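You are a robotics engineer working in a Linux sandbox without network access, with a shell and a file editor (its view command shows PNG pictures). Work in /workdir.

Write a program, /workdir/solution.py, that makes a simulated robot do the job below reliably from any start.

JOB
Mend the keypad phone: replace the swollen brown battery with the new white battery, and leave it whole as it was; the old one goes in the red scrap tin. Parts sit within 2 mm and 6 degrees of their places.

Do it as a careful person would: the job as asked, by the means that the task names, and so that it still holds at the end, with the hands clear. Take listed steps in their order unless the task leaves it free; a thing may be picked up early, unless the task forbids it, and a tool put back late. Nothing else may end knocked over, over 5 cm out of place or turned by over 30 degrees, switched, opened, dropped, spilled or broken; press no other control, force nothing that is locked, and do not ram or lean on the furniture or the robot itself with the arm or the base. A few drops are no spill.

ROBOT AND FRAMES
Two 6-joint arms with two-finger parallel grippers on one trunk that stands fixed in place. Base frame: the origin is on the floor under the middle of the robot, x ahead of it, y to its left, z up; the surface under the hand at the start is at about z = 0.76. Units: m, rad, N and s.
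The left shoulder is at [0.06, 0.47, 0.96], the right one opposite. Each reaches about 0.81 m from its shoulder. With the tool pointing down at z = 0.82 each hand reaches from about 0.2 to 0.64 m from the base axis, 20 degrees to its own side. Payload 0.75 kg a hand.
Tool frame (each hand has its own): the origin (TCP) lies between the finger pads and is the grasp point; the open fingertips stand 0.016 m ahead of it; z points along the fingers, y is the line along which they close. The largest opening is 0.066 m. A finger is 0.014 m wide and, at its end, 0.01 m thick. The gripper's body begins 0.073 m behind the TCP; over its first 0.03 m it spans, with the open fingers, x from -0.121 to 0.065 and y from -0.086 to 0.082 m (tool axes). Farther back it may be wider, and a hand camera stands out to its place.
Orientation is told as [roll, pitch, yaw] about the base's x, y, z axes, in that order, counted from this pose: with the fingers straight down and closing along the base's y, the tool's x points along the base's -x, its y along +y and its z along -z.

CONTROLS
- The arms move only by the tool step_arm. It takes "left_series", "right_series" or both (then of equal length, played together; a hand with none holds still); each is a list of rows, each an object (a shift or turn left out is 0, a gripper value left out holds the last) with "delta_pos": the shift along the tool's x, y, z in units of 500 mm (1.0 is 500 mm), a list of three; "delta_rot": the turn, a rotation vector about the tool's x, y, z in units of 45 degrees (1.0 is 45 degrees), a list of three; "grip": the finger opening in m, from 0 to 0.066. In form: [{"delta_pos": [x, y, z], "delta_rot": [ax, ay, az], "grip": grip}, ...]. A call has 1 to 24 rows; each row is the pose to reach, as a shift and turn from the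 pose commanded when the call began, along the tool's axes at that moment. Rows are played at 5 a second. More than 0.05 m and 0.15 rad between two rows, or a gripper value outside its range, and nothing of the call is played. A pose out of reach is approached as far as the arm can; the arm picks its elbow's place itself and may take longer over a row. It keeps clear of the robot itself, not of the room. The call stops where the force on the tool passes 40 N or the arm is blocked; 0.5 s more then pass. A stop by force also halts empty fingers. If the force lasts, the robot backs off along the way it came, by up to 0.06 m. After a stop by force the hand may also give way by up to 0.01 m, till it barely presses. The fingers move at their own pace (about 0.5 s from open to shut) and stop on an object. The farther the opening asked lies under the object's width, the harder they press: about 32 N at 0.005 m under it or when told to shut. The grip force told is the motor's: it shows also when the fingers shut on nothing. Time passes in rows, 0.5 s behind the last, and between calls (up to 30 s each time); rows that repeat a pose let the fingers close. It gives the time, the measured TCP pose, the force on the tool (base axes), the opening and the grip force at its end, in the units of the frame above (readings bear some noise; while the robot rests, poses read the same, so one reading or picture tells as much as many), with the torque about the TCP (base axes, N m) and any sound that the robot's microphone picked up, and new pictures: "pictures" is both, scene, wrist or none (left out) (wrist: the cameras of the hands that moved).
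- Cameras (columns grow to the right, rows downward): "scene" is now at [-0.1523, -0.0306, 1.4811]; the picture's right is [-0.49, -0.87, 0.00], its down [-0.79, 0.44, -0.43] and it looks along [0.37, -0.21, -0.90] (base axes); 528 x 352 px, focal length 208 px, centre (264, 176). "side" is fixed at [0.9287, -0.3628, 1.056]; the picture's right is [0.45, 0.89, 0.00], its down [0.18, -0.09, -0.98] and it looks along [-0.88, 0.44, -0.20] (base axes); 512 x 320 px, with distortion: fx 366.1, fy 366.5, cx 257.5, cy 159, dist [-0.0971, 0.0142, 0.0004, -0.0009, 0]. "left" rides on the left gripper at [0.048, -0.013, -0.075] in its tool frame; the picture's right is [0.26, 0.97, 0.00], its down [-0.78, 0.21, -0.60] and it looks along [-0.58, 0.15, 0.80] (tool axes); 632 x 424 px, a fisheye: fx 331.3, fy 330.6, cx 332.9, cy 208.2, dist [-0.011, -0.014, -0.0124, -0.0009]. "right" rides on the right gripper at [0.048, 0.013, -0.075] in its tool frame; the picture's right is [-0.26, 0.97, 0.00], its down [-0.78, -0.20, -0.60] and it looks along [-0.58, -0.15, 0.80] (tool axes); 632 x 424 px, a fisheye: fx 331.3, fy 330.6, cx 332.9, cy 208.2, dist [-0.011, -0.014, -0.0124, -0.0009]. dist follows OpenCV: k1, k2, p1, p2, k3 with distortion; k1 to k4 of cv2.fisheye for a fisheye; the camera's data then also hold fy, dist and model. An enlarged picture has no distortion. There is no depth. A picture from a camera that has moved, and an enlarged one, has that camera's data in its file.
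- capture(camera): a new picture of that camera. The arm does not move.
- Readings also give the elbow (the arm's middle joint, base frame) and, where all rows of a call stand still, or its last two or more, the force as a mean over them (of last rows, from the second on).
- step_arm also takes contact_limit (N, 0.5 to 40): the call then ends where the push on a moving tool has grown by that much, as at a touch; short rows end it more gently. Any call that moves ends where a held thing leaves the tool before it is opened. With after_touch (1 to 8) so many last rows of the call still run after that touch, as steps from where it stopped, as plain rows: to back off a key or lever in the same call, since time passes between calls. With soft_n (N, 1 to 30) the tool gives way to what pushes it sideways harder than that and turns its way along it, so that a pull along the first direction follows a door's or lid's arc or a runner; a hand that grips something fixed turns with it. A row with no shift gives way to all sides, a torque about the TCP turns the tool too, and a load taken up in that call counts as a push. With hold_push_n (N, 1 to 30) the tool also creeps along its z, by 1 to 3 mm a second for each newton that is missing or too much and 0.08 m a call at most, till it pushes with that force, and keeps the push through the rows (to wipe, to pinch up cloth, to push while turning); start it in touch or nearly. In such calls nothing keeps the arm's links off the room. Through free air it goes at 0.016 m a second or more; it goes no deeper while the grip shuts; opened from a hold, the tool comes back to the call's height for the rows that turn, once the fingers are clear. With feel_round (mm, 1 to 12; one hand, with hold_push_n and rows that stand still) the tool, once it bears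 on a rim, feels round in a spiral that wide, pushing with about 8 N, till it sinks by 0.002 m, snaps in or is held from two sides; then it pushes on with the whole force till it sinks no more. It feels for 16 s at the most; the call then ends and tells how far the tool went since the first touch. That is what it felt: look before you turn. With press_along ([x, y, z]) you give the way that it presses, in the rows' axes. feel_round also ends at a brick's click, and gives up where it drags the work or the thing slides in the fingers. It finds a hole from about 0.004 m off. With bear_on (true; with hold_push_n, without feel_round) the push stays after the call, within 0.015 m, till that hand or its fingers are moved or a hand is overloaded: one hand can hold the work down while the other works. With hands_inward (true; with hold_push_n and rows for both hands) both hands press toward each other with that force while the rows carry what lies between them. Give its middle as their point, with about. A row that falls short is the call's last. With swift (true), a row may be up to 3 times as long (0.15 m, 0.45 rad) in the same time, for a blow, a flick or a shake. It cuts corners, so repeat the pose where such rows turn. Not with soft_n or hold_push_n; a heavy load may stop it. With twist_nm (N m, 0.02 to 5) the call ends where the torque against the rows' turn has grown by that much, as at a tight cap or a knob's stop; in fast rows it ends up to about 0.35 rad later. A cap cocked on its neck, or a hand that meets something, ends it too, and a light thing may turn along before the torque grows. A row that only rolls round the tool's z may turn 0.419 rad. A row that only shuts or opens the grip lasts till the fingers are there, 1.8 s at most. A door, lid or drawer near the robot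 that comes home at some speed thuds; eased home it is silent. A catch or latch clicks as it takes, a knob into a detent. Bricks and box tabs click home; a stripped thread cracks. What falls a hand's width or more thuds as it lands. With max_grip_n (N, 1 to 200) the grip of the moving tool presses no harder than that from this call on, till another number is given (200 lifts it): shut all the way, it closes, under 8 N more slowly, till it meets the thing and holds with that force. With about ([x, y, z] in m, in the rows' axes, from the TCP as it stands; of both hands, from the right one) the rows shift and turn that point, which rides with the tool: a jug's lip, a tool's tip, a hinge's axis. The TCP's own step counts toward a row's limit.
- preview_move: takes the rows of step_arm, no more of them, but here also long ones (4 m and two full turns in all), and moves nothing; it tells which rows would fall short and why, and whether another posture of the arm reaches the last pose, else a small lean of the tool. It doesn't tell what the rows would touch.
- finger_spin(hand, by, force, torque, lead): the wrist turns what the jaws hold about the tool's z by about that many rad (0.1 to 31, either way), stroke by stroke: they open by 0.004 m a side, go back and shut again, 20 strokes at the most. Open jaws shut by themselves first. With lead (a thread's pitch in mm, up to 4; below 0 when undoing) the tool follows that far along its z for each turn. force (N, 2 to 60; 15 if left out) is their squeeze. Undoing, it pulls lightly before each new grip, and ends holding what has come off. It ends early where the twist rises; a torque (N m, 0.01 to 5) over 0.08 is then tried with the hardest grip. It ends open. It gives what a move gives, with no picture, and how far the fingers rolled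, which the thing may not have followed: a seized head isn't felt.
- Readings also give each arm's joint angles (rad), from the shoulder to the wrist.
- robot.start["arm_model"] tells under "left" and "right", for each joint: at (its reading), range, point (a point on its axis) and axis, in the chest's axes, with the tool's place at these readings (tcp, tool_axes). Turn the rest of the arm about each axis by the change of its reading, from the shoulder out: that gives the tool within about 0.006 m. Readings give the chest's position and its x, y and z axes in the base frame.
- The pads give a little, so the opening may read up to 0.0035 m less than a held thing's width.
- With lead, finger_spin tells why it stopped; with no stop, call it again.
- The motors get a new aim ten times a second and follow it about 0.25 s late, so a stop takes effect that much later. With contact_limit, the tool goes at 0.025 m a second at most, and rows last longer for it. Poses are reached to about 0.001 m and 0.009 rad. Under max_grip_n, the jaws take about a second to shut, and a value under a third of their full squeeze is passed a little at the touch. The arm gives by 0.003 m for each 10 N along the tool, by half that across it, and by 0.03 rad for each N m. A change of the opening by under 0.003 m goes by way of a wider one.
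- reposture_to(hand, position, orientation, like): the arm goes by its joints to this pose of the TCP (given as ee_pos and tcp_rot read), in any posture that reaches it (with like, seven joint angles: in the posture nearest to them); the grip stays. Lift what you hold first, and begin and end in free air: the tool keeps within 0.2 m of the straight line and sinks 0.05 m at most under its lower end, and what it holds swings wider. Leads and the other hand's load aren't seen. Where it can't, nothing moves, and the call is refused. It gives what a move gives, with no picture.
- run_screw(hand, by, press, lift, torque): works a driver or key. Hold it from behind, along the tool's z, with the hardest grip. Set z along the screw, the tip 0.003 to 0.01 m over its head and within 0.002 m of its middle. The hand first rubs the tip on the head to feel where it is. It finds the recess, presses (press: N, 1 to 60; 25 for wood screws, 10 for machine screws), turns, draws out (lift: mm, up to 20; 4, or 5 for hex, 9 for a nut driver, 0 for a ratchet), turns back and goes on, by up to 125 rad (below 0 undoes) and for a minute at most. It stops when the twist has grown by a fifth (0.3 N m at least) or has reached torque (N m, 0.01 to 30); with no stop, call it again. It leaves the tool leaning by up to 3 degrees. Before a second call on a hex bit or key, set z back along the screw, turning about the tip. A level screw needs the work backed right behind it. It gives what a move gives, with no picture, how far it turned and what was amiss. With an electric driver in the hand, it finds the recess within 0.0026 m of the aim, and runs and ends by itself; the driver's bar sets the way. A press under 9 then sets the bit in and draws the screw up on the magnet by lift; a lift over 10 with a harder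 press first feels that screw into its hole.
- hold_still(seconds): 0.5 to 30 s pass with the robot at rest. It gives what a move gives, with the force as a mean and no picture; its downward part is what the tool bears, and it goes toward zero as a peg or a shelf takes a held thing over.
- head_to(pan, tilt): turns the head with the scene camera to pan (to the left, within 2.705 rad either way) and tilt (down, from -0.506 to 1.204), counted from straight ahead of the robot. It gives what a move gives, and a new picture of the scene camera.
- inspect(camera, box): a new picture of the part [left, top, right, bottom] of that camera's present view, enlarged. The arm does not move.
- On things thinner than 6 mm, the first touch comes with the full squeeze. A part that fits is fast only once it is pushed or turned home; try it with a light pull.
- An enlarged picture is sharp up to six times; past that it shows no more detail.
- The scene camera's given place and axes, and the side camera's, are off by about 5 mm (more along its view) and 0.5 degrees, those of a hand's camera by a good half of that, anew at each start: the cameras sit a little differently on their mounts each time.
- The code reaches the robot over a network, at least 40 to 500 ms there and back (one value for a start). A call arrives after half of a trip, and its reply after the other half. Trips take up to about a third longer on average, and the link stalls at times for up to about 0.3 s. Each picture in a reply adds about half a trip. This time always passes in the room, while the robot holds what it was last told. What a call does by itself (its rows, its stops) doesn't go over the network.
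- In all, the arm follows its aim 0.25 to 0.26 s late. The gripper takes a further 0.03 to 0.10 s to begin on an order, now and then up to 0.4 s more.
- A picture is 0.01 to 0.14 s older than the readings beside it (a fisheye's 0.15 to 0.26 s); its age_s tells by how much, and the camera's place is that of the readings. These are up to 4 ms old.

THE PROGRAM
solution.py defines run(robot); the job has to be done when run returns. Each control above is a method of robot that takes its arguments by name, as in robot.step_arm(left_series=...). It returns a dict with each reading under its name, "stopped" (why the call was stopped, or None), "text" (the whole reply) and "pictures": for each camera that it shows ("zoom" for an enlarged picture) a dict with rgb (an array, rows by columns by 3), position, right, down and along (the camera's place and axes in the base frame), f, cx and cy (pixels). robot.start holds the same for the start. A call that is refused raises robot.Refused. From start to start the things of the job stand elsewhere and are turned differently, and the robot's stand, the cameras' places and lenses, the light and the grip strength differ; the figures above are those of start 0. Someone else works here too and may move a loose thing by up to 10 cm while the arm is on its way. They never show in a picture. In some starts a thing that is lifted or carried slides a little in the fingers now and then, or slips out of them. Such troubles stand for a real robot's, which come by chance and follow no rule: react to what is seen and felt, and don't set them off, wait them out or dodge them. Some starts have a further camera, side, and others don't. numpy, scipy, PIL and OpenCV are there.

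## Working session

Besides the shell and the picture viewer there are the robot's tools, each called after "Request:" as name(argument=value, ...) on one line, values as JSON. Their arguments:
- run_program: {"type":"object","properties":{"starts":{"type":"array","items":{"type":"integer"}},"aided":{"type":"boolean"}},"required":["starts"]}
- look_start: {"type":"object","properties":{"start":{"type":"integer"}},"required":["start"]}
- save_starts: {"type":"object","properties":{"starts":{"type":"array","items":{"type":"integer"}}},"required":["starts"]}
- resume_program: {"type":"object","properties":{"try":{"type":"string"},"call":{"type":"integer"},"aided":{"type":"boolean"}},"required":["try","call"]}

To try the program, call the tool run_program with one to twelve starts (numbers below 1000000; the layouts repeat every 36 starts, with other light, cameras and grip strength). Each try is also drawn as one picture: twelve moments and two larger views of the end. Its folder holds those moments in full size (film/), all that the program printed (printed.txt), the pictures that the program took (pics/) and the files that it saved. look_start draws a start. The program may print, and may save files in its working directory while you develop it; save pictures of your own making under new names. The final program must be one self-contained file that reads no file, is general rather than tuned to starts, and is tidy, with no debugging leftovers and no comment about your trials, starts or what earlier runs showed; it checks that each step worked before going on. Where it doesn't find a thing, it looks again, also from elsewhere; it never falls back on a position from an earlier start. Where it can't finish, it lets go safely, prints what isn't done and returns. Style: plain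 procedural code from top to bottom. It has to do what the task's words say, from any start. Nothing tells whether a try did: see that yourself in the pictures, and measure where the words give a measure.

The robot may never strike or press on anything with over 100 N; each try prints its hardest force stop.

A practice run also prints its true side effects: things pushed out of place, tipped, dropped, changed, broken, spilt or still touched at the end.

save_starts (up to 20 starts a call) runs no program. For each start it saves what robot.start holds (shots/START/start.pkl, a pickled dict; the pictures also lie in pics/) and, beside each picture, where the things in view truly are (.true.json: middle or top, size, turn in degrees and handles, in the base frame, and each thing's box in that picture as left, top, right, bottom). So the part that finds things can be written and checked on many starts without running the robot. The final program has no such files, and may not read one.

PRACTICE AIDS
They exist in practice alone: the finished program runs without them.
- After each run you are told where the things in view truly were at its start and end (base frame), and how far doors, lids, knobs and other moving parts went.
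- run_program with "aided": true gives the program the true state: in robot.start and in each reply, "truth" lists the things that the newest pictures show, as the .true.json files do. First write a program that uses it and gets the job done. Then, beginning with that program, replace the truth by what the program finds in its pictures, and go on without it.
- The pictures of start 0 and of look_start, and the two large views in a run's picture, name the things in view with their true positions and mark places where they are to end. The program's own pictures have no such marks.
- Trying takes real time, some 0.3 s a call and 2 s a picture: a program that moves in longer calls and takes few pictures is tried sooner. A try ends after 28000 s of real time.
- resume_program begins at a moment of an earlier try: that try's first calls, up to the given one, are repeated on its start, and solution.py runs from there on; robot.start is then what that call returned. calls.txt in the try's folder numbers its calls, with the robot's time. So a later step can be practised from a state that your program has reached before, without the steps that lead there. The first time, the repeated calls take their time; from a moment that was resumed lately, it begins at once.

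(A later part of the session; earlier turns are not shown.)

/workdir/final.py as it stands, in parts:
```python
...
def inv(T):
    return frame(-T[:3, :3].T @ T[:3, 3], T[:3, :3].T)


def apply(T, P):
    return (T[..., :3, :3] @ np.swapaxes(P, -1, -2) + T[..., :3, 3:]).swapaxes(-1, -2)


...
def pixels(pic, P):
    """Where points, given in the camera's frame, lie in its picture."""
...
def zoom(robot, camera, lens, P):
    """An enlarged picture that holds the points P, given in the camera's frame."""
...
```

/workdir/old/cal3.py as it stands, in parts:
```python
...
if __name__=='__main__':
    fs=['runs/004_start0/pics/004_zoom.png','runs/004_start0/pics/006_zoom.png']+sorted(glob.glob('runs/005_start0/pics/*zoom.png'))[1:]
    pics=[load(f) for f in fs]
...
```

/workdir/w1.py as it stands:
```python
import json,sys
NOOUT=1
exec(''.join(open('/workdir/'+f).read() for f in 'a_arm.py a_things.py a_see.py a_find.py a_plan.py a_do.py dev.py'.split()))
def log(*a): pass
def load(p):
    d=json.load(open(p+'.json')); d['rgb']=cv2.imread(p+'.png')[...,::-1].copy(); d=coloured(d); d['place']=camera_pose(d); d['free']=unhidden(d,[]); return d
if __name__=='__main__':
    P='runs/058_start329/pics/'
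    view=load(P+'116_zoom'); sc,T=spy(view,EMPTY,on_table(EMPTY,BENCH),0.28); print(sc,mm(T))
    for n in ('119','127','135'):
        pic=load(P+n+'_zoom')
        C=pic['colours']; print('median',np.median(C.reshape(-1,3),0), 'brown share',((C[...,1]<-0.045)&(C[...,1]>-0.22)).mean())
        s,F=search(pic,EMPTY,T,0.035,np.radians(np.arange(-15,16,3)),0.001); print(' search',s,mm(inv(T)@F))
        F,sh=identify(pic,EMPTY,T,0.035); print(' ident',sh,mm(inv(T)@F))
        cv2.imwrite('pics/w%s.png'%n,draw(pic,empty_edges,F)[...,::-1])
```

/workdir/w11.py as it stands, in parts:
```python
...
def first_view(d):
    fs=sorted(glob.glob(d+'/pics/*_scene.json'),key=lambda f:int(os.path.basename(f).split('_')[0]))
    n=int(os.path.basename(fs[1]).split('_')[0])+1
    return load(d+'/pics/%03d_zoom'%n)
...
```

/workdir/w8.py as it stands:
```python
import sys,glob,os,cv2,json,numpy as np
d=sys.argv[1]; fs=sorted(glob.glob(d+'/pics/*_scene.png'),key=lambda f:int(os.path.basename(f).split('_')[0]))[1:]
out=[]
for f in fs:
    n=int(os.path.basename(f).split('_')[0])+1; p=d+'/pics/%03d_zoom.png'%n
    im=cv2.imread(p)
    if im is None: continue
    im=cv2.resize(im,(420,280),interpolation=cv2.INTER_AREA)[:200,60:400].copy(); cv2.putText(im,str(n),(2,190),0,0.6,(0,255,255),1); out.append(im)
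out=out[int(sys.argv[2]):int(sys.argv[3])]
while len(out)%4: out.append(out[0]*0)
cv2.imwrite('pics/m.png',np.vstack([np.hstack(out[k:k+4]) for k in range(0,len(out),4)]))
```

View /workdir/runs/073_start399/film.png

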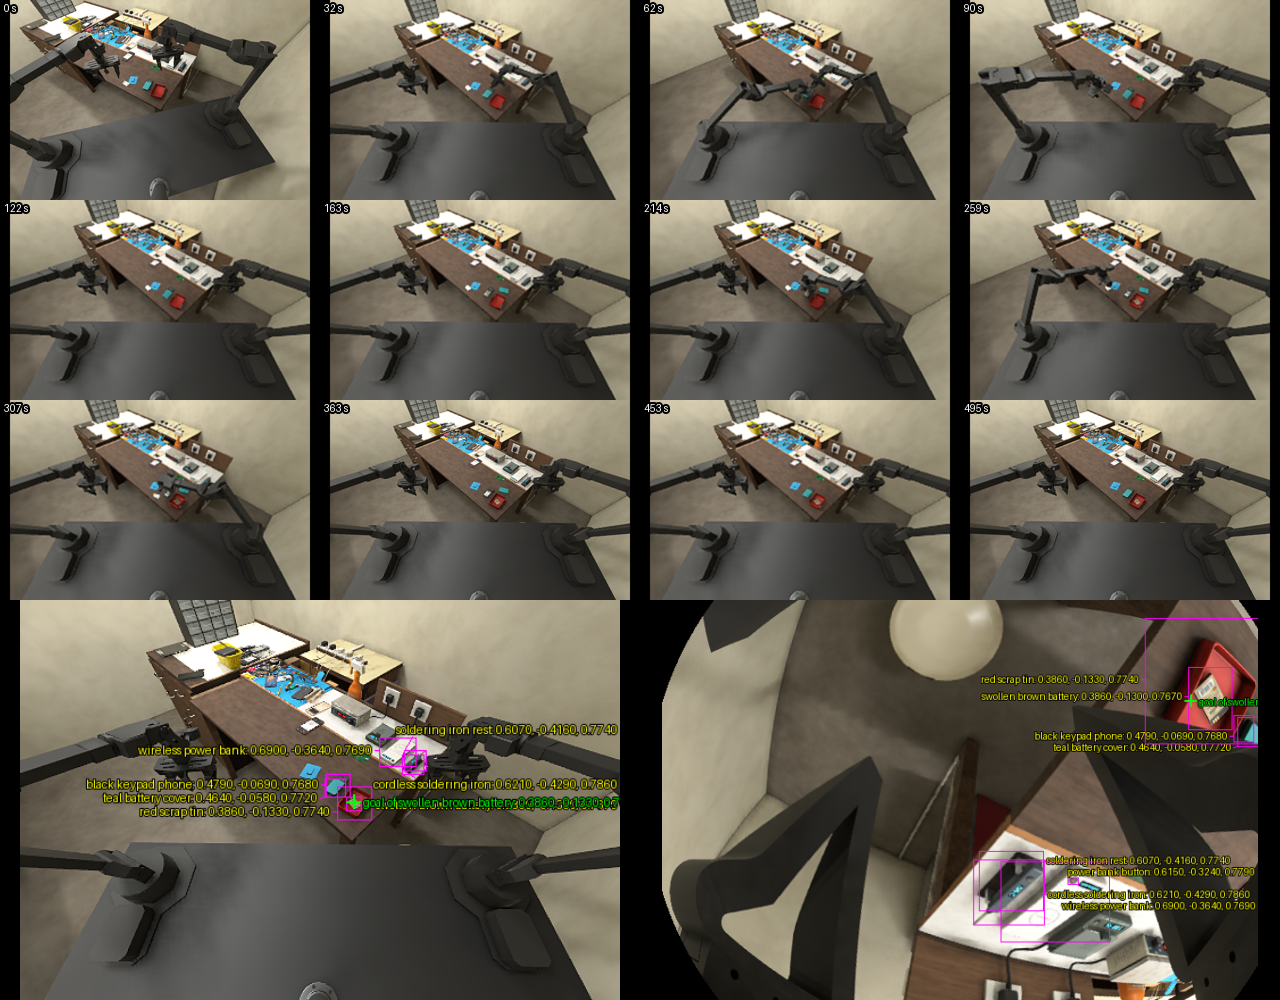

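Request:
run_program(starts=[408,409,410,411,412,413,414,415,416,417,418,419])

```text
start 408: the program ran to its end; ended at 541 s after 235 calls; force stops 0; side effects: none; picture: runs/074_start408/film.png
truly, at the start (base frame, m): black keypad phone middle [0.471, -0.179, 0.768], turned -64.0 degrees; new white battery middle [0.436, -0.1, 0.763], turned -38.0 degrees; teal battery cover middle [0.454, -0.187, 0.772], turned -64.0 degrees; tin top [0.31, -0.144, 0.764], turned -1.0 degrees; battery rest middle [0.318, 0.05, 0.766], turned -91.0 degrees; red scrap tin middle [0.31, -0.144, 0.774], turned -1.0 degrees; charging board middle [0.6, -0.01, 0.763], turned -86.0 degrees; power bank button middle [0.664, -0.145, 0.779], slid to -0.0 (shut 0.0, open 0.002); charger power button middle [0.727, -0.032, 0.785], slid to -0.0 (shut 0.0, open 0.002); soldering iron power button middle [0.675, -0.215, 0.796], slid to -0.0 (shut 0.0, open 0.002)
truly, at the end (base frame, m): black keypad phone middle [0.467, -0.165, 0.768], turned -58.0 degrees; new white battery middle [0.45, -0.175, 0.77], turned -59.0 degrees; teal battery cover middle [0.451, -0.174, 0.772], turned -58.0 degrees; swollen brown battery middle [0.316, -0.14, 0.767], turned -91.0 degrees; tin top [0.31, -0.14, 0.764], turned -1.0 degrees; red scrap tin middle [0.31, -0.14, 0.774], turned -1.0 degrees; red opened phone middle [0.585, 0.32, 0.764], turned -90.0 degrees; battery rest middle [0.318, 0.05, 0.766], turned -91.0 degrees; soldering iron power button middle [0.675, -0.215, 0.796], slid to -0.0 (shut 0.0, open 0.002)
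truly, parts that move: power bank button slides from 0 (shut) to 2 (open) mm: -0 at the start, -0 to -0 on the way, -0 at the end; charger power button slides from 0 (shut) to 2 (open) mm: -0 at the start, -0 to -0 on the way, -0 at the end; soldering iron power button slides from 0 (shut) to 2 (open) mm: -0 at the start, -0 to -0 on the way, -0 at the end; charger lid turns from 0 (shut) to 105 (open) degrees: -0 at the start, -0 to -0 on the way, -0 at the end; hot plate dial turns from -50 (shut) to 50 (open) degrees: -50 at the start, -50 to -50 on the way, -50 at the end; hot plate power button slides from 0 (shut) to 2 (open) mm: -0 at the start, -0 to -0 on the way, -0 at the end
Setback: the right arm stopped short: stopped in row 9 (right hand): the held thing left the tool; the commanded pose is now the measured one
The phone is mended.

start 409: the program ran to its end; ended at 710 s after 309 calls; force stops 0; side effects: none; picture: runs/074_start409/film.png
truly, at the start (base frame, m): black keypad phone middle [0.504, 0.058, 0.768], turned -91.0 degrees; new white battery middle [0.353, 0.076, 0.763], turned -113.0 degrees; teal battery cover middle [0.485, 0.059, 0.772], turned -91.0 degrees; tin top [0.439, -0.074, 0.764], turned 166.0 degrees; red scrap tin middle [0.439, -0.074, 0.774], turned 166.0 degrees; battery rest middle [0.456, 0.161, 0.766], turned -110.0 degrees
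truly, at the end (base frame, m): black keypad phone middle [0.508, 0.059, 0.768], turned -91.0 degrees; new white battery middle [0.489, 0.06, 0.77], turned -91.0 degrees; teal battery cover middle [0.49, 0.059, 0.772], turned -90.0 degrees; swollen brown battery middle [0.443, -0.071, 0.767], turned -81.0 degrees; tin top [0.44, -0.074, 0.764], turned 166.0 degrees; battery rest middle [0.456, 0.161, 0.766], turned -110.0 degrees; red scrap tin middle [0.44, -0.074, 0.774], turned 166.0 degrees; red opened phone middle [0.635, 0.42, 0.764], turned -90.0 degrees
truly, parts that move: charger lid turns from 0 (shut) to 105 (open) degrees: -0 at the start, -0 to -0 on the way, -0 at the end; hot plate dial turns from -50 (shut) to 50 (open) degrees: -50 at the start, -50 to -50 on the way, -50 at the end; charger power button slides from 0 (shut) to 2 (open) mm: -0 at the start, -0 to -0 on the way, -0 at the end; power bank button slides from 0 (shut) to 2 (open) mm: -0 at the start, -0 to -0 on the way, -0 at the end; soldering iron power button slides from 0 (shut) to 2 (open) mm: -0 at the start, -0 to -0 on the way, -0 at the end
Setback: the tin is not where it was
Setback: the phone is not where it was
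Setback: the phone is not where it was
The phone is mended.

start 410: the program ran to its end; ended at 530 s after 219 calls; force stops 0; side effects: none; picture: runs/074_start410/film.png
truly, at the start (base frame, m): black keypad phone middle [0.5, -0.063, 0.768], turned -130.0 degrees; new white battery middle [0.539, 0.12, 0.765], turned 15.0 degrees; teal battery cover middle [0.486, -0.051, 0.772], turned -130.0 degrees; tin top [0.463, -0.217, 0.764], turned -129.0 degrees; red scrap tin middle [0.463, -0.217, 0.774], turned -129.0 degrees; battery rest middle [0.559, 0.051, 0.766], turned -134.0 degrees; soldering iron power button middle [0.573, -0.382, 0.796], slid to -0.0 (shut 0.0, open 0.002); power bank button middle [0.614, -0.325, 0.779], slid to -0.0 (shut 0.0, open 0.002); cordless soldering iron middle [0.62, -0.43, 0.786], turned -45.0 degrees; charging board middle [0.665, -0.184, 0.763], turned -131.0 degrees; soldering iron rest middle [0.607, -0.416, 0.774], turned -45.0 degrees; wireless power bank middle [0.689, -0.364, 0.769], turned -135.0 degrees
truly, at the end (base frame, m): black keypad phone middle [0.497, -0.065, 0.768], turned -131.0 degrees; new white battery middle [0.482, -0.052, 0.77], turned -132.0 degrees; teal battery cover middle [0.483, -0.053, 0.772], turned -131.0 degrees; swollen brown battery middle [0.466, -0.211, 0.767], turned 164.0 degrees; tin top [0.462, -0.216, 0.764], turned -129.0 degrees; red scrap tin middle [0.462, -0.216, 0.774], turned -129.0 degrees; soldering iron power button middle [0.573, -0.382, 0.796], slid to -0.0 (shut 0.0, open 0.002); cordless soldering iron middle [0.62, -0.43, 0.786], turned -45.0 degrees; power bank button middle [0.614, -0.325, 0.779], slid to -0.0 (shut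 0.0, open 0.002); soldering iron rest middle [0.607, -0.416, 0.774], turned -45.0 degrees; wireless power bank middle [0.689, -0.364, 0.769], turned -135.0 degrees
truly, parts that move: soldering iron power button slides from 0 (shut) to 2 (open) mm: -0 at the start, -0 to -0 on the way, -0 at the end; power bank button slides from 0 (shut) to 2 (open) mm: -0 at the start, -0 to -0 on the way, -0 at the end; charger lid turns from 0 (shut) to 105 (open) degrees: -0 at the start, -0 to -0 on the way, -0 at the end; hot plate dial turns from -50 (shut) to 50 (open) degrees: -50 at the start, -50 to -50 on the way, -50 at the end; charger power button slides from 0 (shut) to 2 (open) mm: -0 at the start, -0 to -0 on the way, -0 at the end; hot plate power button slides from 0 (shut) to 2 (open) mm: -0 at the start, -0 to -0 on the way, -0 at the end
Setback: the new battery is not where it was
The phone is mended.

start 411: the program ran to its end; ended at 368 s after 164 calls; force stops 0; side effects: none; picture: runs/074_start411/film.png
truly, at the start (base frame, m): black keypad phone middle [0.382, 0.041, 0.768], turned -73.0 degrees; new white battery middle [0.482, 0.009, 0.763], turned -1.0 degrees; teal battery cover middle [0.364, 0.035, 0.772], turned -73.0 degrees; tin top [0.464, -0.093, 0.764], turned -92.0 degrees; battery rest middle [0.42, 0.147, 0.766], turned -76.0 degrees; red scrap tin middle [0.464, -0.093, 0.774], turned -92.0 degrees; charging board middle [0.65, 0.09, 0.763], turned -86.0 degrees
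truly, at the end (base frame, m): black keypad phone middle [0.381, 0.043, 0.768], turned -72.0 degrees; new white battery middle [0.363, 0.036, 0.77], turned -72.0 degrees; teal battery cover middle [0.364, 0.037, 0.772], turned -72.0 degrees; swollen brown battery middle [0.459, -0.092, 0.767], turned -3.0 degrees; tin top [0.462, -0.09, 0.764], turned -93.0 degrees; battery rest middle [0.42, 0.147, 0.766], turned -76.0 degrees; red scrap tin middle [0.462, -0.09, 0.774], turned -93.0 degrees; red opened phone middle [0.635, 0.42, 0.764], turned -90.0 degrees
truly, parts that move: power bank button slides from 0 (shut) to 2 (open) mm: -0 at the start, -0 to -0 on the way, -0 at the end; charger lid turns from 0 (shut) to 105 (open) degrees: -0 at the start, -0 to -0 on the way, -0 at the end; hot plate dial turns from -50 (shut) to 50 (open) degrees: -50 at the start, -50 to -50 on the way, -50 at the end; soldering iron power button slides from 0 (shut) to 2 (open) mm: -0 at the start, -0 to -0 on the way, -0 at the end
The phone is mended.

start 412: the program ran to its end; ended at 538 s after 210 calls; force stops 0; side effects: none; picture: runs/074_start412/film.png
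truly, at the start (base frame, m): black keypad phone middle [0.455, -0.02, 0.768], turned -56.0 degrees; new white battery middle [0.349, 0.199, 0.763], turned 77.0 degrees; teal battery cover middle [0.439, -0.031, 0.772], turned -56.0 degrees; tin top [0.346, -0.157, 0.764], turned -89.0 degrees; battery rest middle [0.334, 0.101, 0.766], turned -99.0 degrees; red scrap tin middle [0.346, -0.157, 0.774], turned -89.0 degrees; charging board middle [0.6, 0.04, 0.763], turned -86.0 degrees; soldering iron power button middle [0.675, -0.165, 0.796], slid to -0.0 (shut 0.0, open 0.002); red opened phone middle [0.585, 0.37, 0.764], turned -90.0 degrees; power bank button middle [0.664, -0.095, 0.779], slid to -0.0 (shut 0.0, open 0.002)
truly, at the end (base frame, m): black keypad phone middle [0.45, -0.015, 0.768], turned -52.0 degrees; new white battery middle [0.434, -0.027, 0.77], turned -52.0 degrees; teal battery cover middle [0.436, -0.027, 0.772], turned -52.0 degrees; swollen brown battery middle [0.341, -0.16, 0.767], turned 1.0 degrees; tin top [0.344, -0.154, 0.764], turned -90.0 degrees; red scrap tin middle [0.344, -0.154, 0.774], turned -90.0 degrees; battery rest middle [0.334, 0.101, 0.766], turned -99.0 degrees; red opened phone middle [0.585, 0.37, 0.764], turned -90.0 degrees
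truly, parts that move: soldering iron power button slides from 0 (shut) to 2 (open) mm: -0 at the start, -0 to -0 on the way, -0 at the end; power bank button slides from 0 (shut) to 2 (open) mm: -0 at the start, -0 to -0 on the way, -0 at the end; charger power button slides from 0 (shut) to 2 (open) mm: -0 at the start, -0 to -0 on the way, -0 at the end; charger lid turns from 0 (shut) to 105 (open) degrees: -0 at the start, -0 to -0 on the way, -0 at the end; hot plate dial turns from -50 (shut) to 50 (open) degrees: -50 at the start, -50 to -50 on the way, -50 at the end
The phone is mended.

start 413: the program ran to its end; ended at 625 s after 248 calls; force stops 0; side effects: none; picture: runs/074_start413/film.png
truly, at the start (base frame, m): black keypad phone middle [0.462, -0.145, 0.768], turned -82.0 degrees; new white battery middle [0.287, 0.084, 0.763], turned 87.0 degrees; teal battery cover middle [0.443, -0.148, 0.772], turned -82.0 degrees; tin top [0.271, -0.065, 0.764], turned 3.0 degrees; red scrap tin middle [0.271, -0.065, 0.774], turned 3.0 degrees; soldering iron power button middle [0.625, -0.215, 0.796], slid to -0.0 (shut 0.0, open 0.002); battery rest middle [0.443, 0.0, 0.766], turned -60.0 degrees; power bank button middle [0.614, -0.145, 0.779], slid to -0.0 (shut 0.0, open 0.002); cordless soldering iron middle [0.692, -0.215, 0.786], turned 0.0 degrees; soldering iron rest middle [0.674, -0.215, 0.774], turned 0.0 degrees; charging board middle [0.55, -0.01, 0.763], turned -86.0 degrees; wireless power bank middle [0.695, -0.12, 0.769], turned -90.0 degrees
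truly, at the end (base frame, m): black keypad phone middle [0.462, -0.141, 0.768], turned -81.0 degrees; new white battery middle [0.442, -0.145, 0.77], turned -81.0 degrees; teal battery cover middle [0.444, -0.144, 0.772], turned -81.0 degrees; swollen brown battery middle [0.274, -0.065, 0.767], turned 69.0 degrees; tin top [0.27, -0.069, 0.764], turned 4.0 degrees; red opened phone middle [0.535, 0.32, 0.764], turned -90.0 degrees; red scrap tin middle [0.27, -0.069, 0.774], turned 4.0 degrees; soldering iron power button middle [0.625, -0.215, 0.796], slid to -0.0 (shut 0.0, open 0.002); power bank button middle [0.614, -0.145, 0.779], slid to -0.0 (shut 0.0, open 0.002); cordless soldering iron middle [0.692, -0.215, 0.786], turned 0.0 degrees; hot plate power button middle [0.693, 0.298, 0.791], slid to -0.0 (shut 0.0, open 0.002); gold back cover middle [0.68, 0.405, 0.763], turned -4.0 degrees; battery rest middle [0.443, 0.0, 0.766], turned -60.0 degrees
truly, parts that move: soldering iron power button slides from 0 (shut) to 2 (open) mm: -0 at the start, -0 to -0 on the way, -0 at the end; power bank button slides from 0 (shut) to 2 (open) mm: -0 at the start, -0 to -0 on the way, -0 at the end; hot plate power button slides from 0 (shut) to 2 (open) mm: -0 at the start, -0 to -0 on the way, -0 at the end; charger power button slides from 0 (shut) to 2 (open) mm: -0 at the start, -0 to -0 on the way, -0 at the end; charger lid turns from 0 (shut) to 105 (open) degrees: -0 at the start, -0 to -0 on the way, -0 at the end; hot plate dial turns from -50 (shut) to 50 (open) degrees: -50 at the start, -50 to -50 on the way, -50 at the end
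The phone is mended.

start 414: the program ran to its end; ended at 505 s after 221 calls; force stops 0; side effects: none; picture: runs/074_start414/film.png
truly, at the start (base frame, m): black keypad phone middle [0.339, -0.015, 0.768], turned -86.0 degrees; new white battery middle [0.425, 0.17, 0.765], turned -163.0 degrees; teal battery cover middle [0.32, -0.016, 0.772], turned -86.0 degrees; tin top [0.372, -0.133, 0.764], turned -94.0 degrees; battery rest middle [0.429, 0.103, 0.766], turned -113.0 degrees; red scrap tin middle [0.372, -0.133, 0.774], turned -94.0 degrees; charging board middle [0.55, 0.04, 0.763], turned -86.0 degrees; soldering iron power button middle [0.625, -0.165, 0.796], slid to -0.0 (shut 0.0, open 0.002); power bank button middle [0.614, -0.095, 0.779], slid to -0.0 (shut 0.0, open 0.002); red opened phone middle [0.535, 0.37, 0.764], turned -90.0 degrees; cordless soldering iron middle [0.692, -0.165, 0.786], turned 0.0 degrees; charger power button middle [0.677, 0.018, 0.785], slid to -0.0 (shut 0.0, open 0.002); hot plate dial middle [0.685, 0.222, 0.788], turned to -50.0 degrees (shut -50.0, open 50.0); soldering iron rest middle [0.674, -0.165, 0.774], turned 0.0 degrees
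truly, at the end (base frame, m): black keypad phone middle [0.333, -0.015, 0.768], turned -83.0 degrees; new white battery middle [0.313, -0.017, 0.77], turned -83.0 degrees; teal battery cover middle [0.315, -0.017, 0.772], turned -82.0 degrees; swollen brown battery middle [0.364, -0.124, 0.767], turned 9.0 degrees; tin top [0.372, -0.133, 0.764], turned -94.0 degrees; red opened phone middle [0.535, 0.37, 0.764], turned -90.0 degrees; red scrap tin middle [0.372, -0.133, 0.774], turned -94.0 degrees; battery rest middle [0.429, 0.103, 0.766], turned -113.0 degrees; soldering iron power button middle [0.625, -0.165, 0.796], slid to -0.0 (shut 0.0, open 0.002); hot plate power button middle [0.693, 0.348, 0.791], slid to -0.0 (shut 0.0, open 0.002); gold back cover middle [0.68, 0.455, 0.763], turned -4.0 degrees
truly, parts that move: soldering iron power button slides from 0 (shut) to 2 (open) mm: -0 at the start, -0 to -0 on the way, -0 at the end; power bank button slides from 0 (shut) to 2 (open) mm: -0 at the start, -0 to -0 on the way, -0 at the end; charger power button slides from 0 (shut) to 2 (open) mm: -0 at the start, -0 to -0 on the way, -0 at the end; hot plate dial turns from -50 (shut) to 50 (open) degrees: -50 at the start, -50 to -50 on the way, -50 at the end; hot plate power button slides from 0 (shut) to 2 (open) mm: -0 at the start, -0 to -0 on the way, -0 at the end; charger lid turns from 0 (shut) to 105 (open) degrees: -0 at the start, -0 to -0 on the way, -0 at the end
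Setback: the right arm stopped short: stopped in row 13 (right hand): the held thing left the tool; the commanded pose is now the measured one
The phone is mended.

start 415: the program ran to its end; ended at 596 s after 245 calls; force stops 0; side effects: none; picture: runs/074_start415/film.png
truly, at the start (base frame, m): black keypad phone middle [0.406, 0.013, 0.768], turned -81.0 degrees; new white battery middle [0.317, -0.119, 0.763], turned -37.0 degrees; teal battery cover middle [0.387, 0.01, 0.772], turned -81.0 degrees; tin top [0.485, -0.092, 0.764], turned -92.0 degrees; battery rest middle [0.404, 0.121, 0.766], turned -101.0 degrees; red scrap tin middle [0.485, -0.092, 0.774], turned -92.0 degrees; soldering iron power button middle [0.675, -0.165, 0.796], slid to -0.0 (shut 0.0, open 0.002); power bank button middle [0.664, -0.095, 0.779], slid to -0.0 (shut 0.0, open 0.002); charging board middle [0.6, 0.04, 0.763], turned -86.0 degrees; cordless soldering iron middle [0.742, -0.165, 0.786], turned 0.0 degrees; soldering iron rest middle [0.724, -0.165, 0.774], turned 0.0 degrees
truly, at the end (base frame, m): black keypad phone middle [0.405, 0.007, 0.768], turned -79.0 degrees; new white battery middle [0.385, 0.003, 0.77], turned -79.0 degrees; teal battery cover middle [0.386, 0.004, 0.772], turned -79.0 degrees; swollen brown battery middle [0.448, -0.073, 0.779], turned 1.0 degrees; tin top [0.485, -0.092, 0.764], turned -92.0 degrees; battery rest middle [0.404, 0.121, 0.766], turned -101.0 degrees; red opened phone middle [0.585, 0.37, 0.764], turned -90.0 degrees; red scrap tin middle [0.485, -0.092, 0.774], turned -92.0 degrees
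truly, parts that move: soldering iron power button slides from 0 (shut) to 2 (open) mm: -0 at the start, -0 to -0 on the way, -0 at the end; power bank button slides from 0 (shut) to 2 (open) mm: -0 at the start, -0 to -0 on the way, -0 at the end; charger power button slides from 0 (shut) to 2 (open) mm: -0 at the start, -0 to -0 on the way, -0 at the end; charger lid turns from 0 (shut) to 105 (open) degrees: -0 at the start, -0 to -0 on the way, -0 at the end; hot plate dial turns from -50 (shut) to 50 (open) degrees: -50 at the start, -50 to -50 on the way, -50 at the end
Setback: the right arm stopped short: stopped in row 13 (right hand): the held thing left the tool; the commanded pose is now the measured one
The phone is mended.

start 416: the program ran to its end; ended at 576 s after 250 calls; force stops 0; side effects: none; picture: runs/074_start416/film.png
truly, at the start (base frame, m): black keypad phone middle [0.326, -0.022, 0.768], turned -96.0 degrees; new white battery middle [0.422, 0.09, 0.763], turned 170.0 degrees; teal battery cover middle [0.307, -0.02, 0.772], turned -96.0 degrees; tin top [0.365, -0.139, 0.764], turned -107.0 degrees; battery rest middle [0.311, 0.128, 0.766], turned -105.0 degrees; red scrap tin middle [0.365, -0.139, 0.774], turned -107.0 degrees; charging board middle [0.55, 0.04, 0.763], turned -86.0 degrees; power bank button middle [0.614, -0.095, 0.779], slid to -0.0 (shut 0.0, open 0.002); charger power button middle [0.677, 0.018, 0.785], slid to -0.0 (shut 0.0, open 0.002); red opened phone middle [0.535, 0.37, 0.764], turned -90.0 degrees; hot plate dial middle [0.685, 0.222, 0.788], turned to -50.0 degrees (shut -50.0, open 50.0)
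truly, at the end (base frame, m): black keypad phone middle [0.325, -0.023, 0.768], turned -97.0 degrees; new white battery middle [0.305, -0.021, 0.77], turned -97.0 degrees; teal battery cover middle [0.307, -0.021, 0.772], turned -97.0 degrees; swollen brown battery middle [0.368, -0.137, 0.767], turned -175.0 degrees; tin top [0.37, -0.137, 0.764], turned -107.0 degrees; battery rest middle [0.311, 0.128, 0.766], turned -105.0 degrees; red scrap tin middle [0.37, -0.137, 0.774], turned -107.0 degrees; red opened phone middle [0.535, 0.37, 0.764], turned -90.0 degrees; hot plate power button middle [0.693, 0.348, 0.791], slid to -0.0 (shut 0.0, open 0.002)
truly, parts that move: power bank button slides from 0 (shut) to 2 (open) mm: -0 at the start, -0 to -0 on the way, -0 at the end; charger power button slides from 0 (shut) to 2 (open) mm: -0 at the start, -0 to -0 on the way, -0 at the end; hot plate dial turns from -50 (shut) to 50 (open) degrees: -50 at the start, -50 to -50 on the way, -50 at the end; hot plate power button slides from 0 (shut) to 2 (open) mm: -0 at the start, -0 to -0 on the way, -0 at the end; charger lid turns from 0 (shut) to 105 (open) degrees: -0 at the start, -0 to -0 on the way, -0 at the end
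Setback: the left arm stopped short: stopped in row 7 (left hand): the held thing left the tool; the commanded pose is now the measured one
The phone is mended.

start 417: the program ran to its end; ended at 671 s after 265 calls; force stops 0; side effects: none; picture: runs/074_start417/film.png
truly, at the start (base frame, m): black keypad phone middle [0.388, 0.029, 0.768], turned -96.0 degrees; new white battery middle [0.417, 0.122, 0.763], turned -43.0 degrees; teal battery cover middle [0.37, 0.031, 0.772], turned -96.0 degrees; tin top [0.467, -0.089, 0.764], turned -84.0 degrees; red scrap tin middle [0.467, -0.089, 0.774], turned -84.0 degrees; battery rest middle [0.538, 0.139, 0.766], turned -63.0 degrees; charging board middle [0.65, 0.09, 0.763], turned -86.0 degrees
truly, at the end (base frame, m): black keypad phone middle [0.386, 0.031, 0.768], turned -98.0 degrees; new white battery middle [0.366, 0.034, 0.77], turned -98.0 degrees; teal battery cover middle [0.367, 0.033, 0.772], turned -98.0 degrees; swollen brown battery middle [0.468, -0.085, 0.767], turned -174.0 degrees; tin top [0.467, -0.089, 0.764], turned -84.0 degrees; red scrap tin middle [0.467, -0.089, 0.774], turned -84.0 degrees; battery rest middle [0.538, 0.139, 0.766], turned -63.0 degrees; red opened phone middle [0.635, 0.42, 0.764], turned -90.0 degrees
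truly, parts that move: power bank button slides from 0 (shut) to 2 (open) mm: -0 at the start, -0 to -0 on the way, -0 at the end; charger lid turns from 0 (shut) to 105 (open) degrees: -0 at the start, -0 to -0 on the way, -0 at the end; hot plate dial turns from -50 (shut) to 50 (open) degrees: -50 at the start, -50 to -50 on the way, -50 at the end; hot plate power button slides from 0 (shut) to 2 (open) mm: -0 at the start, -0 to -0 on the way, -0 at the end
Setback: the left arm stopped short: stopped in row 22 (left hand): the held thing left the tool; the commanded pose is now the measured one
The phone is mended.

start 418: the program ran to its end; ended at 408 s after 186 calls; force stops 0; side effects: none; picture: runs/074_start418/film.png
truly, at the start (base frame, m): black keypad phone middle [0.38, -0.045, 0.768], turned -101.0 degrees; new white battery middle [0.457, 0.056, 0.763], turned 44.0 degrees; teal battery cover middle [0.362, -0.041, 0.772], turned -101.0 degrees; tin top [0.409, -0.154, 0.764], turned -84.0 degrees; battery rest middle [0.298, 0.068, 0.766], turned -70.0 degrees; charging board middle [0.55, -0.01, 0.763], turned -86.0 degrees; red opened phone middle [0.535, 0.32, 0.764], turned -90.0 degrees; hot plate dial middle [0.685, 0.172, 0.788], turned to -50.0 degrees (shut -50.0, open 50.0); red scrap tin middle [0.409, -0.154, 0.774], turned -84.0 degrees; hot plate power button middle [0.693, 0.298, 0.791], slid to -0.0 (shut 0.0, open 0.002); screen hot plate middle [0.75, 0.23, 0.796], turned -90.0 degrees; power bank button middle [0.614, -0.145, 0.779], slid to -0.0 (shut 0.0, open 0.002); charger lid middle [0.737, 0.001, 0.793], turned to -0.0 degrees (shut 0.0, open 105.0); battery charger middle [0.725,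 0.0, 0.774], turned -90.0 degrees; gold back cover middle [0.68, 0.405, 0.763], turned -4.0 degrees; soldering iron power button middle [0.625, -0.215, 0.796], slid to -0.0 (shut 0.0, open 0.002)
truly, at the end (base frame, m): black keypad phone middle [0.379, -0.045, 0.768], turned -101.0 degrees; new white battery middle [0.359, -0.04, 0.77], turned -101.0 degrees; teal battery cover middle [0.361, -0.041, 0.772], turned -101.0 degrees; swollen brown battery middle [0.41, -0.152, 0.767], turned 164.0 degrees; tin top [0.408, -0.154, 0.764], turned -84.0 degrees; red scrap tin middle [0.408, -0.154, 0.774], turned -84.0 degrees; red opened phone middle [0.535, 0.32, 0.764], turned -90.0 degrees; battery rest middle [0.298, 0.068, 0.766], turned -70.0 degrees; soldering iron power button middle [0.625, -0.215, 0.796], slid to -0.0 (shut 0.0, open 0.002); power bank button middle [0.614, -0.145, 0.779], slid to -0.0 (shut 0.0, open 0.002); cordless soldering iron middle [0.693, -0.215, 0.786], turned 0.0 degrees; hot plate power button middle [0.693, 0.298, 0.791], slid to -0.0 (shut 0.0, open 0.002); gold back cover middle [0.68, 0.405, 0.763], turned -4.0 degrees
truly, parts that move: hot plate dial turns from -50 (shut) to 50 (open) degrees: -50 at the start, -50 to -50 on the way, -50 at the end; hot plate power button slides from 0 (shut) to 2 (open) mm: -0 at the start, -0 to -0 on the way, -0 at the end; power bank button slides from 0 (shut) to 2 (open) mm: -0 at the start, -0 to -0 on the way, -0 at the end; charger lid turns from 0 (shut) to 105 (open) degrees: -0 at the start, -0 to -0 on the way, -0 at the end; soldering iron power button slides from 0 (shut) to 2 (open) mm: -0 at the start, -0 to -0 on the way, -0 at the end; charger power button slides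 from 0 (shut) to 2 (open) mm: -0 at the start, -0 to -0 on the way, -0 at the end
The phone is mended.

start 419: the program ran to its end; ended at 498 s after 230 calls; force stops 0; side effects: none; picture: runs/074_start419/film.png
truly, at the start (base frame, m): black keypad phone middle [0.435, -0.103, 0.768], turned -83.0 degrees; new white battery middle [0.323, -0.129, 0.763], turned -77.0 degrees; teal battery cover middle [0.416, -0.105, 0.772], turned -83.0 degrees; tin top [0.356, -0.223, 0.764], turned -83.0 degrees; battery rest middle [0.32, 0.002, 0.766], turned -114.0 degrees; red scrap tin middle [0.356, -0.223, 0.774], turned -83.0 degrees; charging board middle [0.55, -0.06, 0.763], turned -86.0 degrees; red opened phone middle [0.535, 0.27, 0.764], turned -90.0 degrees; power bank button middle [0.614, -0.195, 0.779], slid to -0.0 (shut 0.0, open 0.002); cordless soldering iron middle [0.692, -0.265, 0.786], turned 0.0 degrees; hot plate dial middle [0.685, 0.122, 0.788], turned to -50.0 degrees (shut -50.0, open 50.0); soldering iron rest middle [0.674, -0.265, 0.774], turned 0.0 degrees; wireless power bank middle [0.695, -0.17, 0.769], turned -90.0 degrees; hot plate power button middle [0.693, 0.248, 0.791], slid to -0.0 (shut 0.0, open 0.002)
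truly, at the end (base frame, m): black keypad phone middle [0.43, -0.107, 0.768], turned -83.0 degrees; new white battery middle [0.41, -0.11, 0.77], turned -83.0 degrees; teal battery cover middle [0.412, -0.11, 0.772], turned -83.0 degrees; swollen brown battery middle [0.351, -0.228, 0.767], turned 7.0 degrees; tin top [0.352, -0.223, 0.764], turned -83.0 degrees; red scrap tin middle [0.352, -0.223, 0.774], turned -83.0 degrees; red opened phone middle [0.535, 0.27, 0.764], turned -90.0 degrees; power bank button middle [0.614, -0.195, 0.779], slid to -0.0 (shut 0.0, open 0.002); battery rest middle [0.32, 0.002, 0.766], turned -114.0 degrees; cordless soldering iron middle [0.692, -0.265, 0.786], turned 0.0 degrees; gold back cover middle [0.68, 0.355, 0.763], turned -4.0 degrees; soldering iron rest middle [0.674, -0.265, 0.774], turned 0.0 degrees; charging board middle [0.55, -0.06, 0.763], turned -86.0 degrees
truly, parts that move: power bank button slides from 0 (shut) to 2 (open) mm: -0 at the start, -0 to -0 on the way, -0 at the end; hot plate dial turns from -50 (shut) to 50 (open) degrees: -50 at the start, -50 to -50 on the way, -50 at the end; hot plate power button slides from 0 (shut) to 2 (open) mm: -0 at the start, -0 to -0 on the way, -0 at the end; soldering iron power button slides from 0 (shut) to 2 (open) mm: -0 at the start, -0 to -0 on the way, -0 at the end; charger power button slides from 0 (shut) to 2 (open) mm: -0 at the start, -0 to -0 on the way, -0 at the end; charger lid turns from 0 (shut) to 105 (open) degrees: -0 at the start, -0 to -0 on the way, -0 at the end
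The phone is mended.
```

```bash
cd /workdir && export OMP_NUM_THREADS=1 && python3 - <<'EOF'
from w1 import *
import glob,os
d='runs/074_start415'
fs=sorted(glob.glob(d+'/pics/*_scene.json'),key=lambda f:int(os.path.basename(f).split('_')[0]))
ims=[]
for f in fs[1:]:
    n=int(os.path.basename(f).split('_')[0])+1
    v=load(d+'/pics/%03d_zoom'%n)
    u=pixels(v,apply(inv(v['place']),np.array([[0.47,-0.09,0.775]])))[0].astype(int)
    im=v['rgb'][max(0,u[1]-70):u[1]+70,max(0,u[0]-80):u[0]+80,::-1]
    im=cv2.resize(im,(320,280)); cv2.putText(im,str(n),(2,20),0,0.6,(0,255,255),1); ims.append(im)
while len(ims)%4: ims.append(ims[0]*0)
cv2.imwrite('pics/m.png',np.vstack([np.hstack(ims[k:k+4]) for k in range(0,len(ims),4)]))
EOF
cp pics/m.png pics/m0.png; python3 w8.py runs/074_start409 0 24; cat runs/074_start409/printed.txt
```

```text
Setback: the tin is not where it was
Setback: the phone is not where it was
Setback: the phone is not where it was
The phone is mended.
```

View /workdir/pics/m0.png

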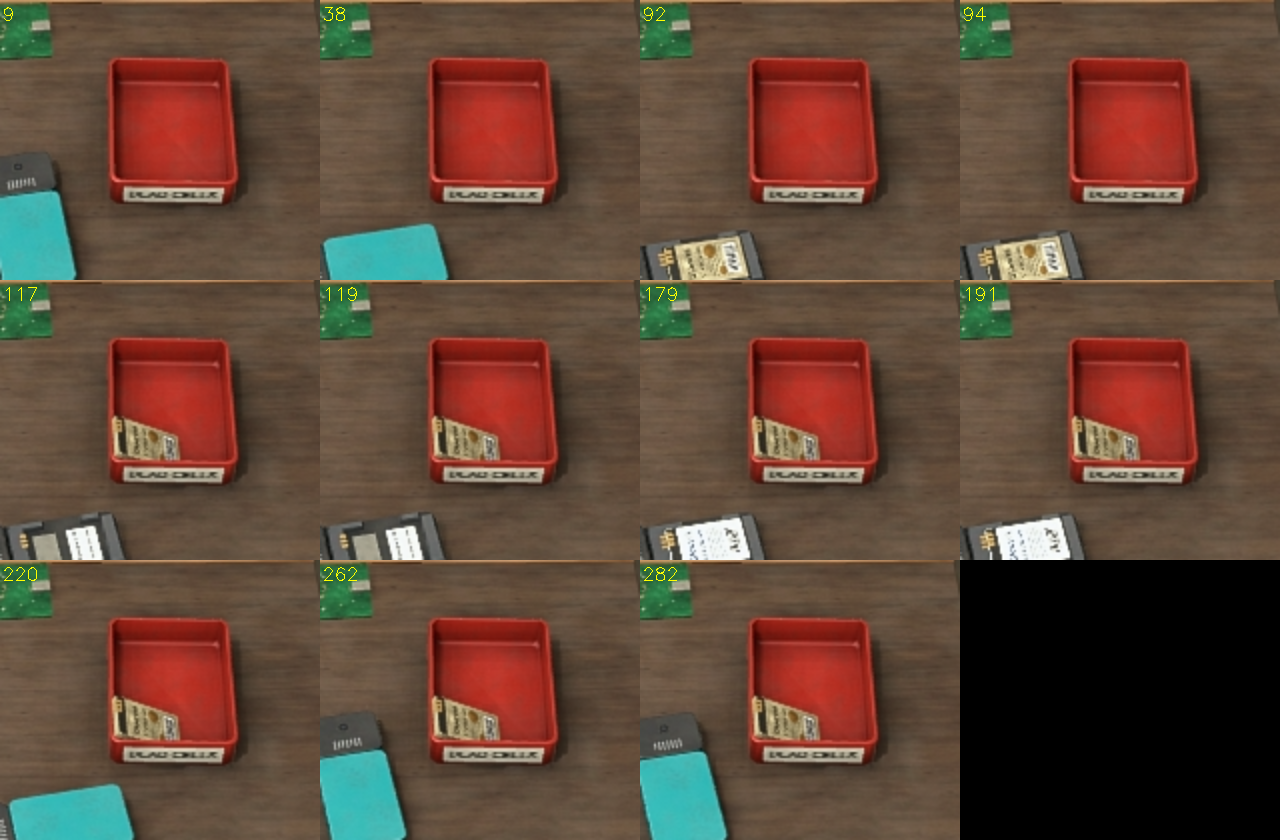

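View /workdir/pics/m.png

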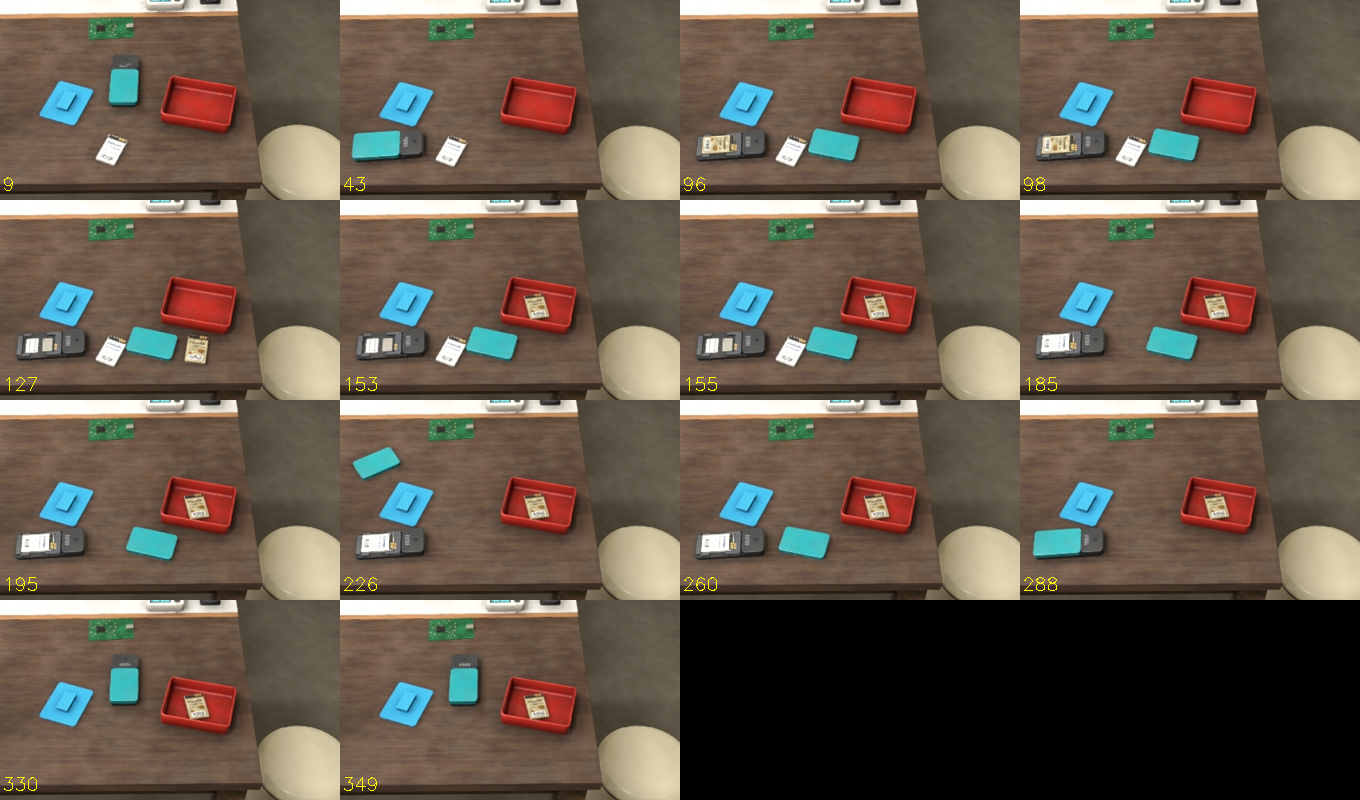

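```bash
cd /workdir && ls runs/074_start409/pics/*zoom.png | sed 's/.*\///; s/_zoom.png//' | tr '\n' ' '; P=runs/074_start409/pics; python3 - <<'EOF'
import glob,os,cv2,numpy as np
P='runs/074_start409/pics/'
ns=sorted(int(os.path.basename(f).split('_')[0]) for f in glob.glob(P+'*zoom.png'))
sel=[]
for s in (127,226,260): sel+=[n for n in ns if n<s-1][-4:]
ims=[]
for n in sel:
    im=cv2.imread(P+'%03d_zoom.png'%n); k=min(400/im.shape[1],300/im.shape[0]); im=cv2.resize(im,None,fx=k,fy=k,interpolation=cv2.INTER_AREA)
    c=np.zeros((300,400,3),np.uint8); c[:im.shape[0],:im.shape[1]]=im[:300,:400]; cv2.putText(c,str(n),(2,20),0,0.6,(0,255,255),1); ims.append(c)
cv2.imwrite('pics/m.png',np.vstack([np.hstack(ims[k:k+4]) for k in range(0,12,4)]))
EOF
```

```text
003 007 009 012 014 017 019 022 024 028 043 046 048 051 056 059 061 063 066 068 071 073 084 096 098 101 103 105 108 112 114 116 127 130 132 134 136 139 142 144 153 155 158 160 162 164 166 170 172 174 176 178 185 187 189 195 197 200 202 204 206 208 211 213 216 226 228 231 233 235 237 239 241 243 246 249 251 260 262 264 266 269 271 274 276 278 280 282 288 290 292 295 297 303 308 310 312 314 316 320 330 332 334 337 339 344 349 
```

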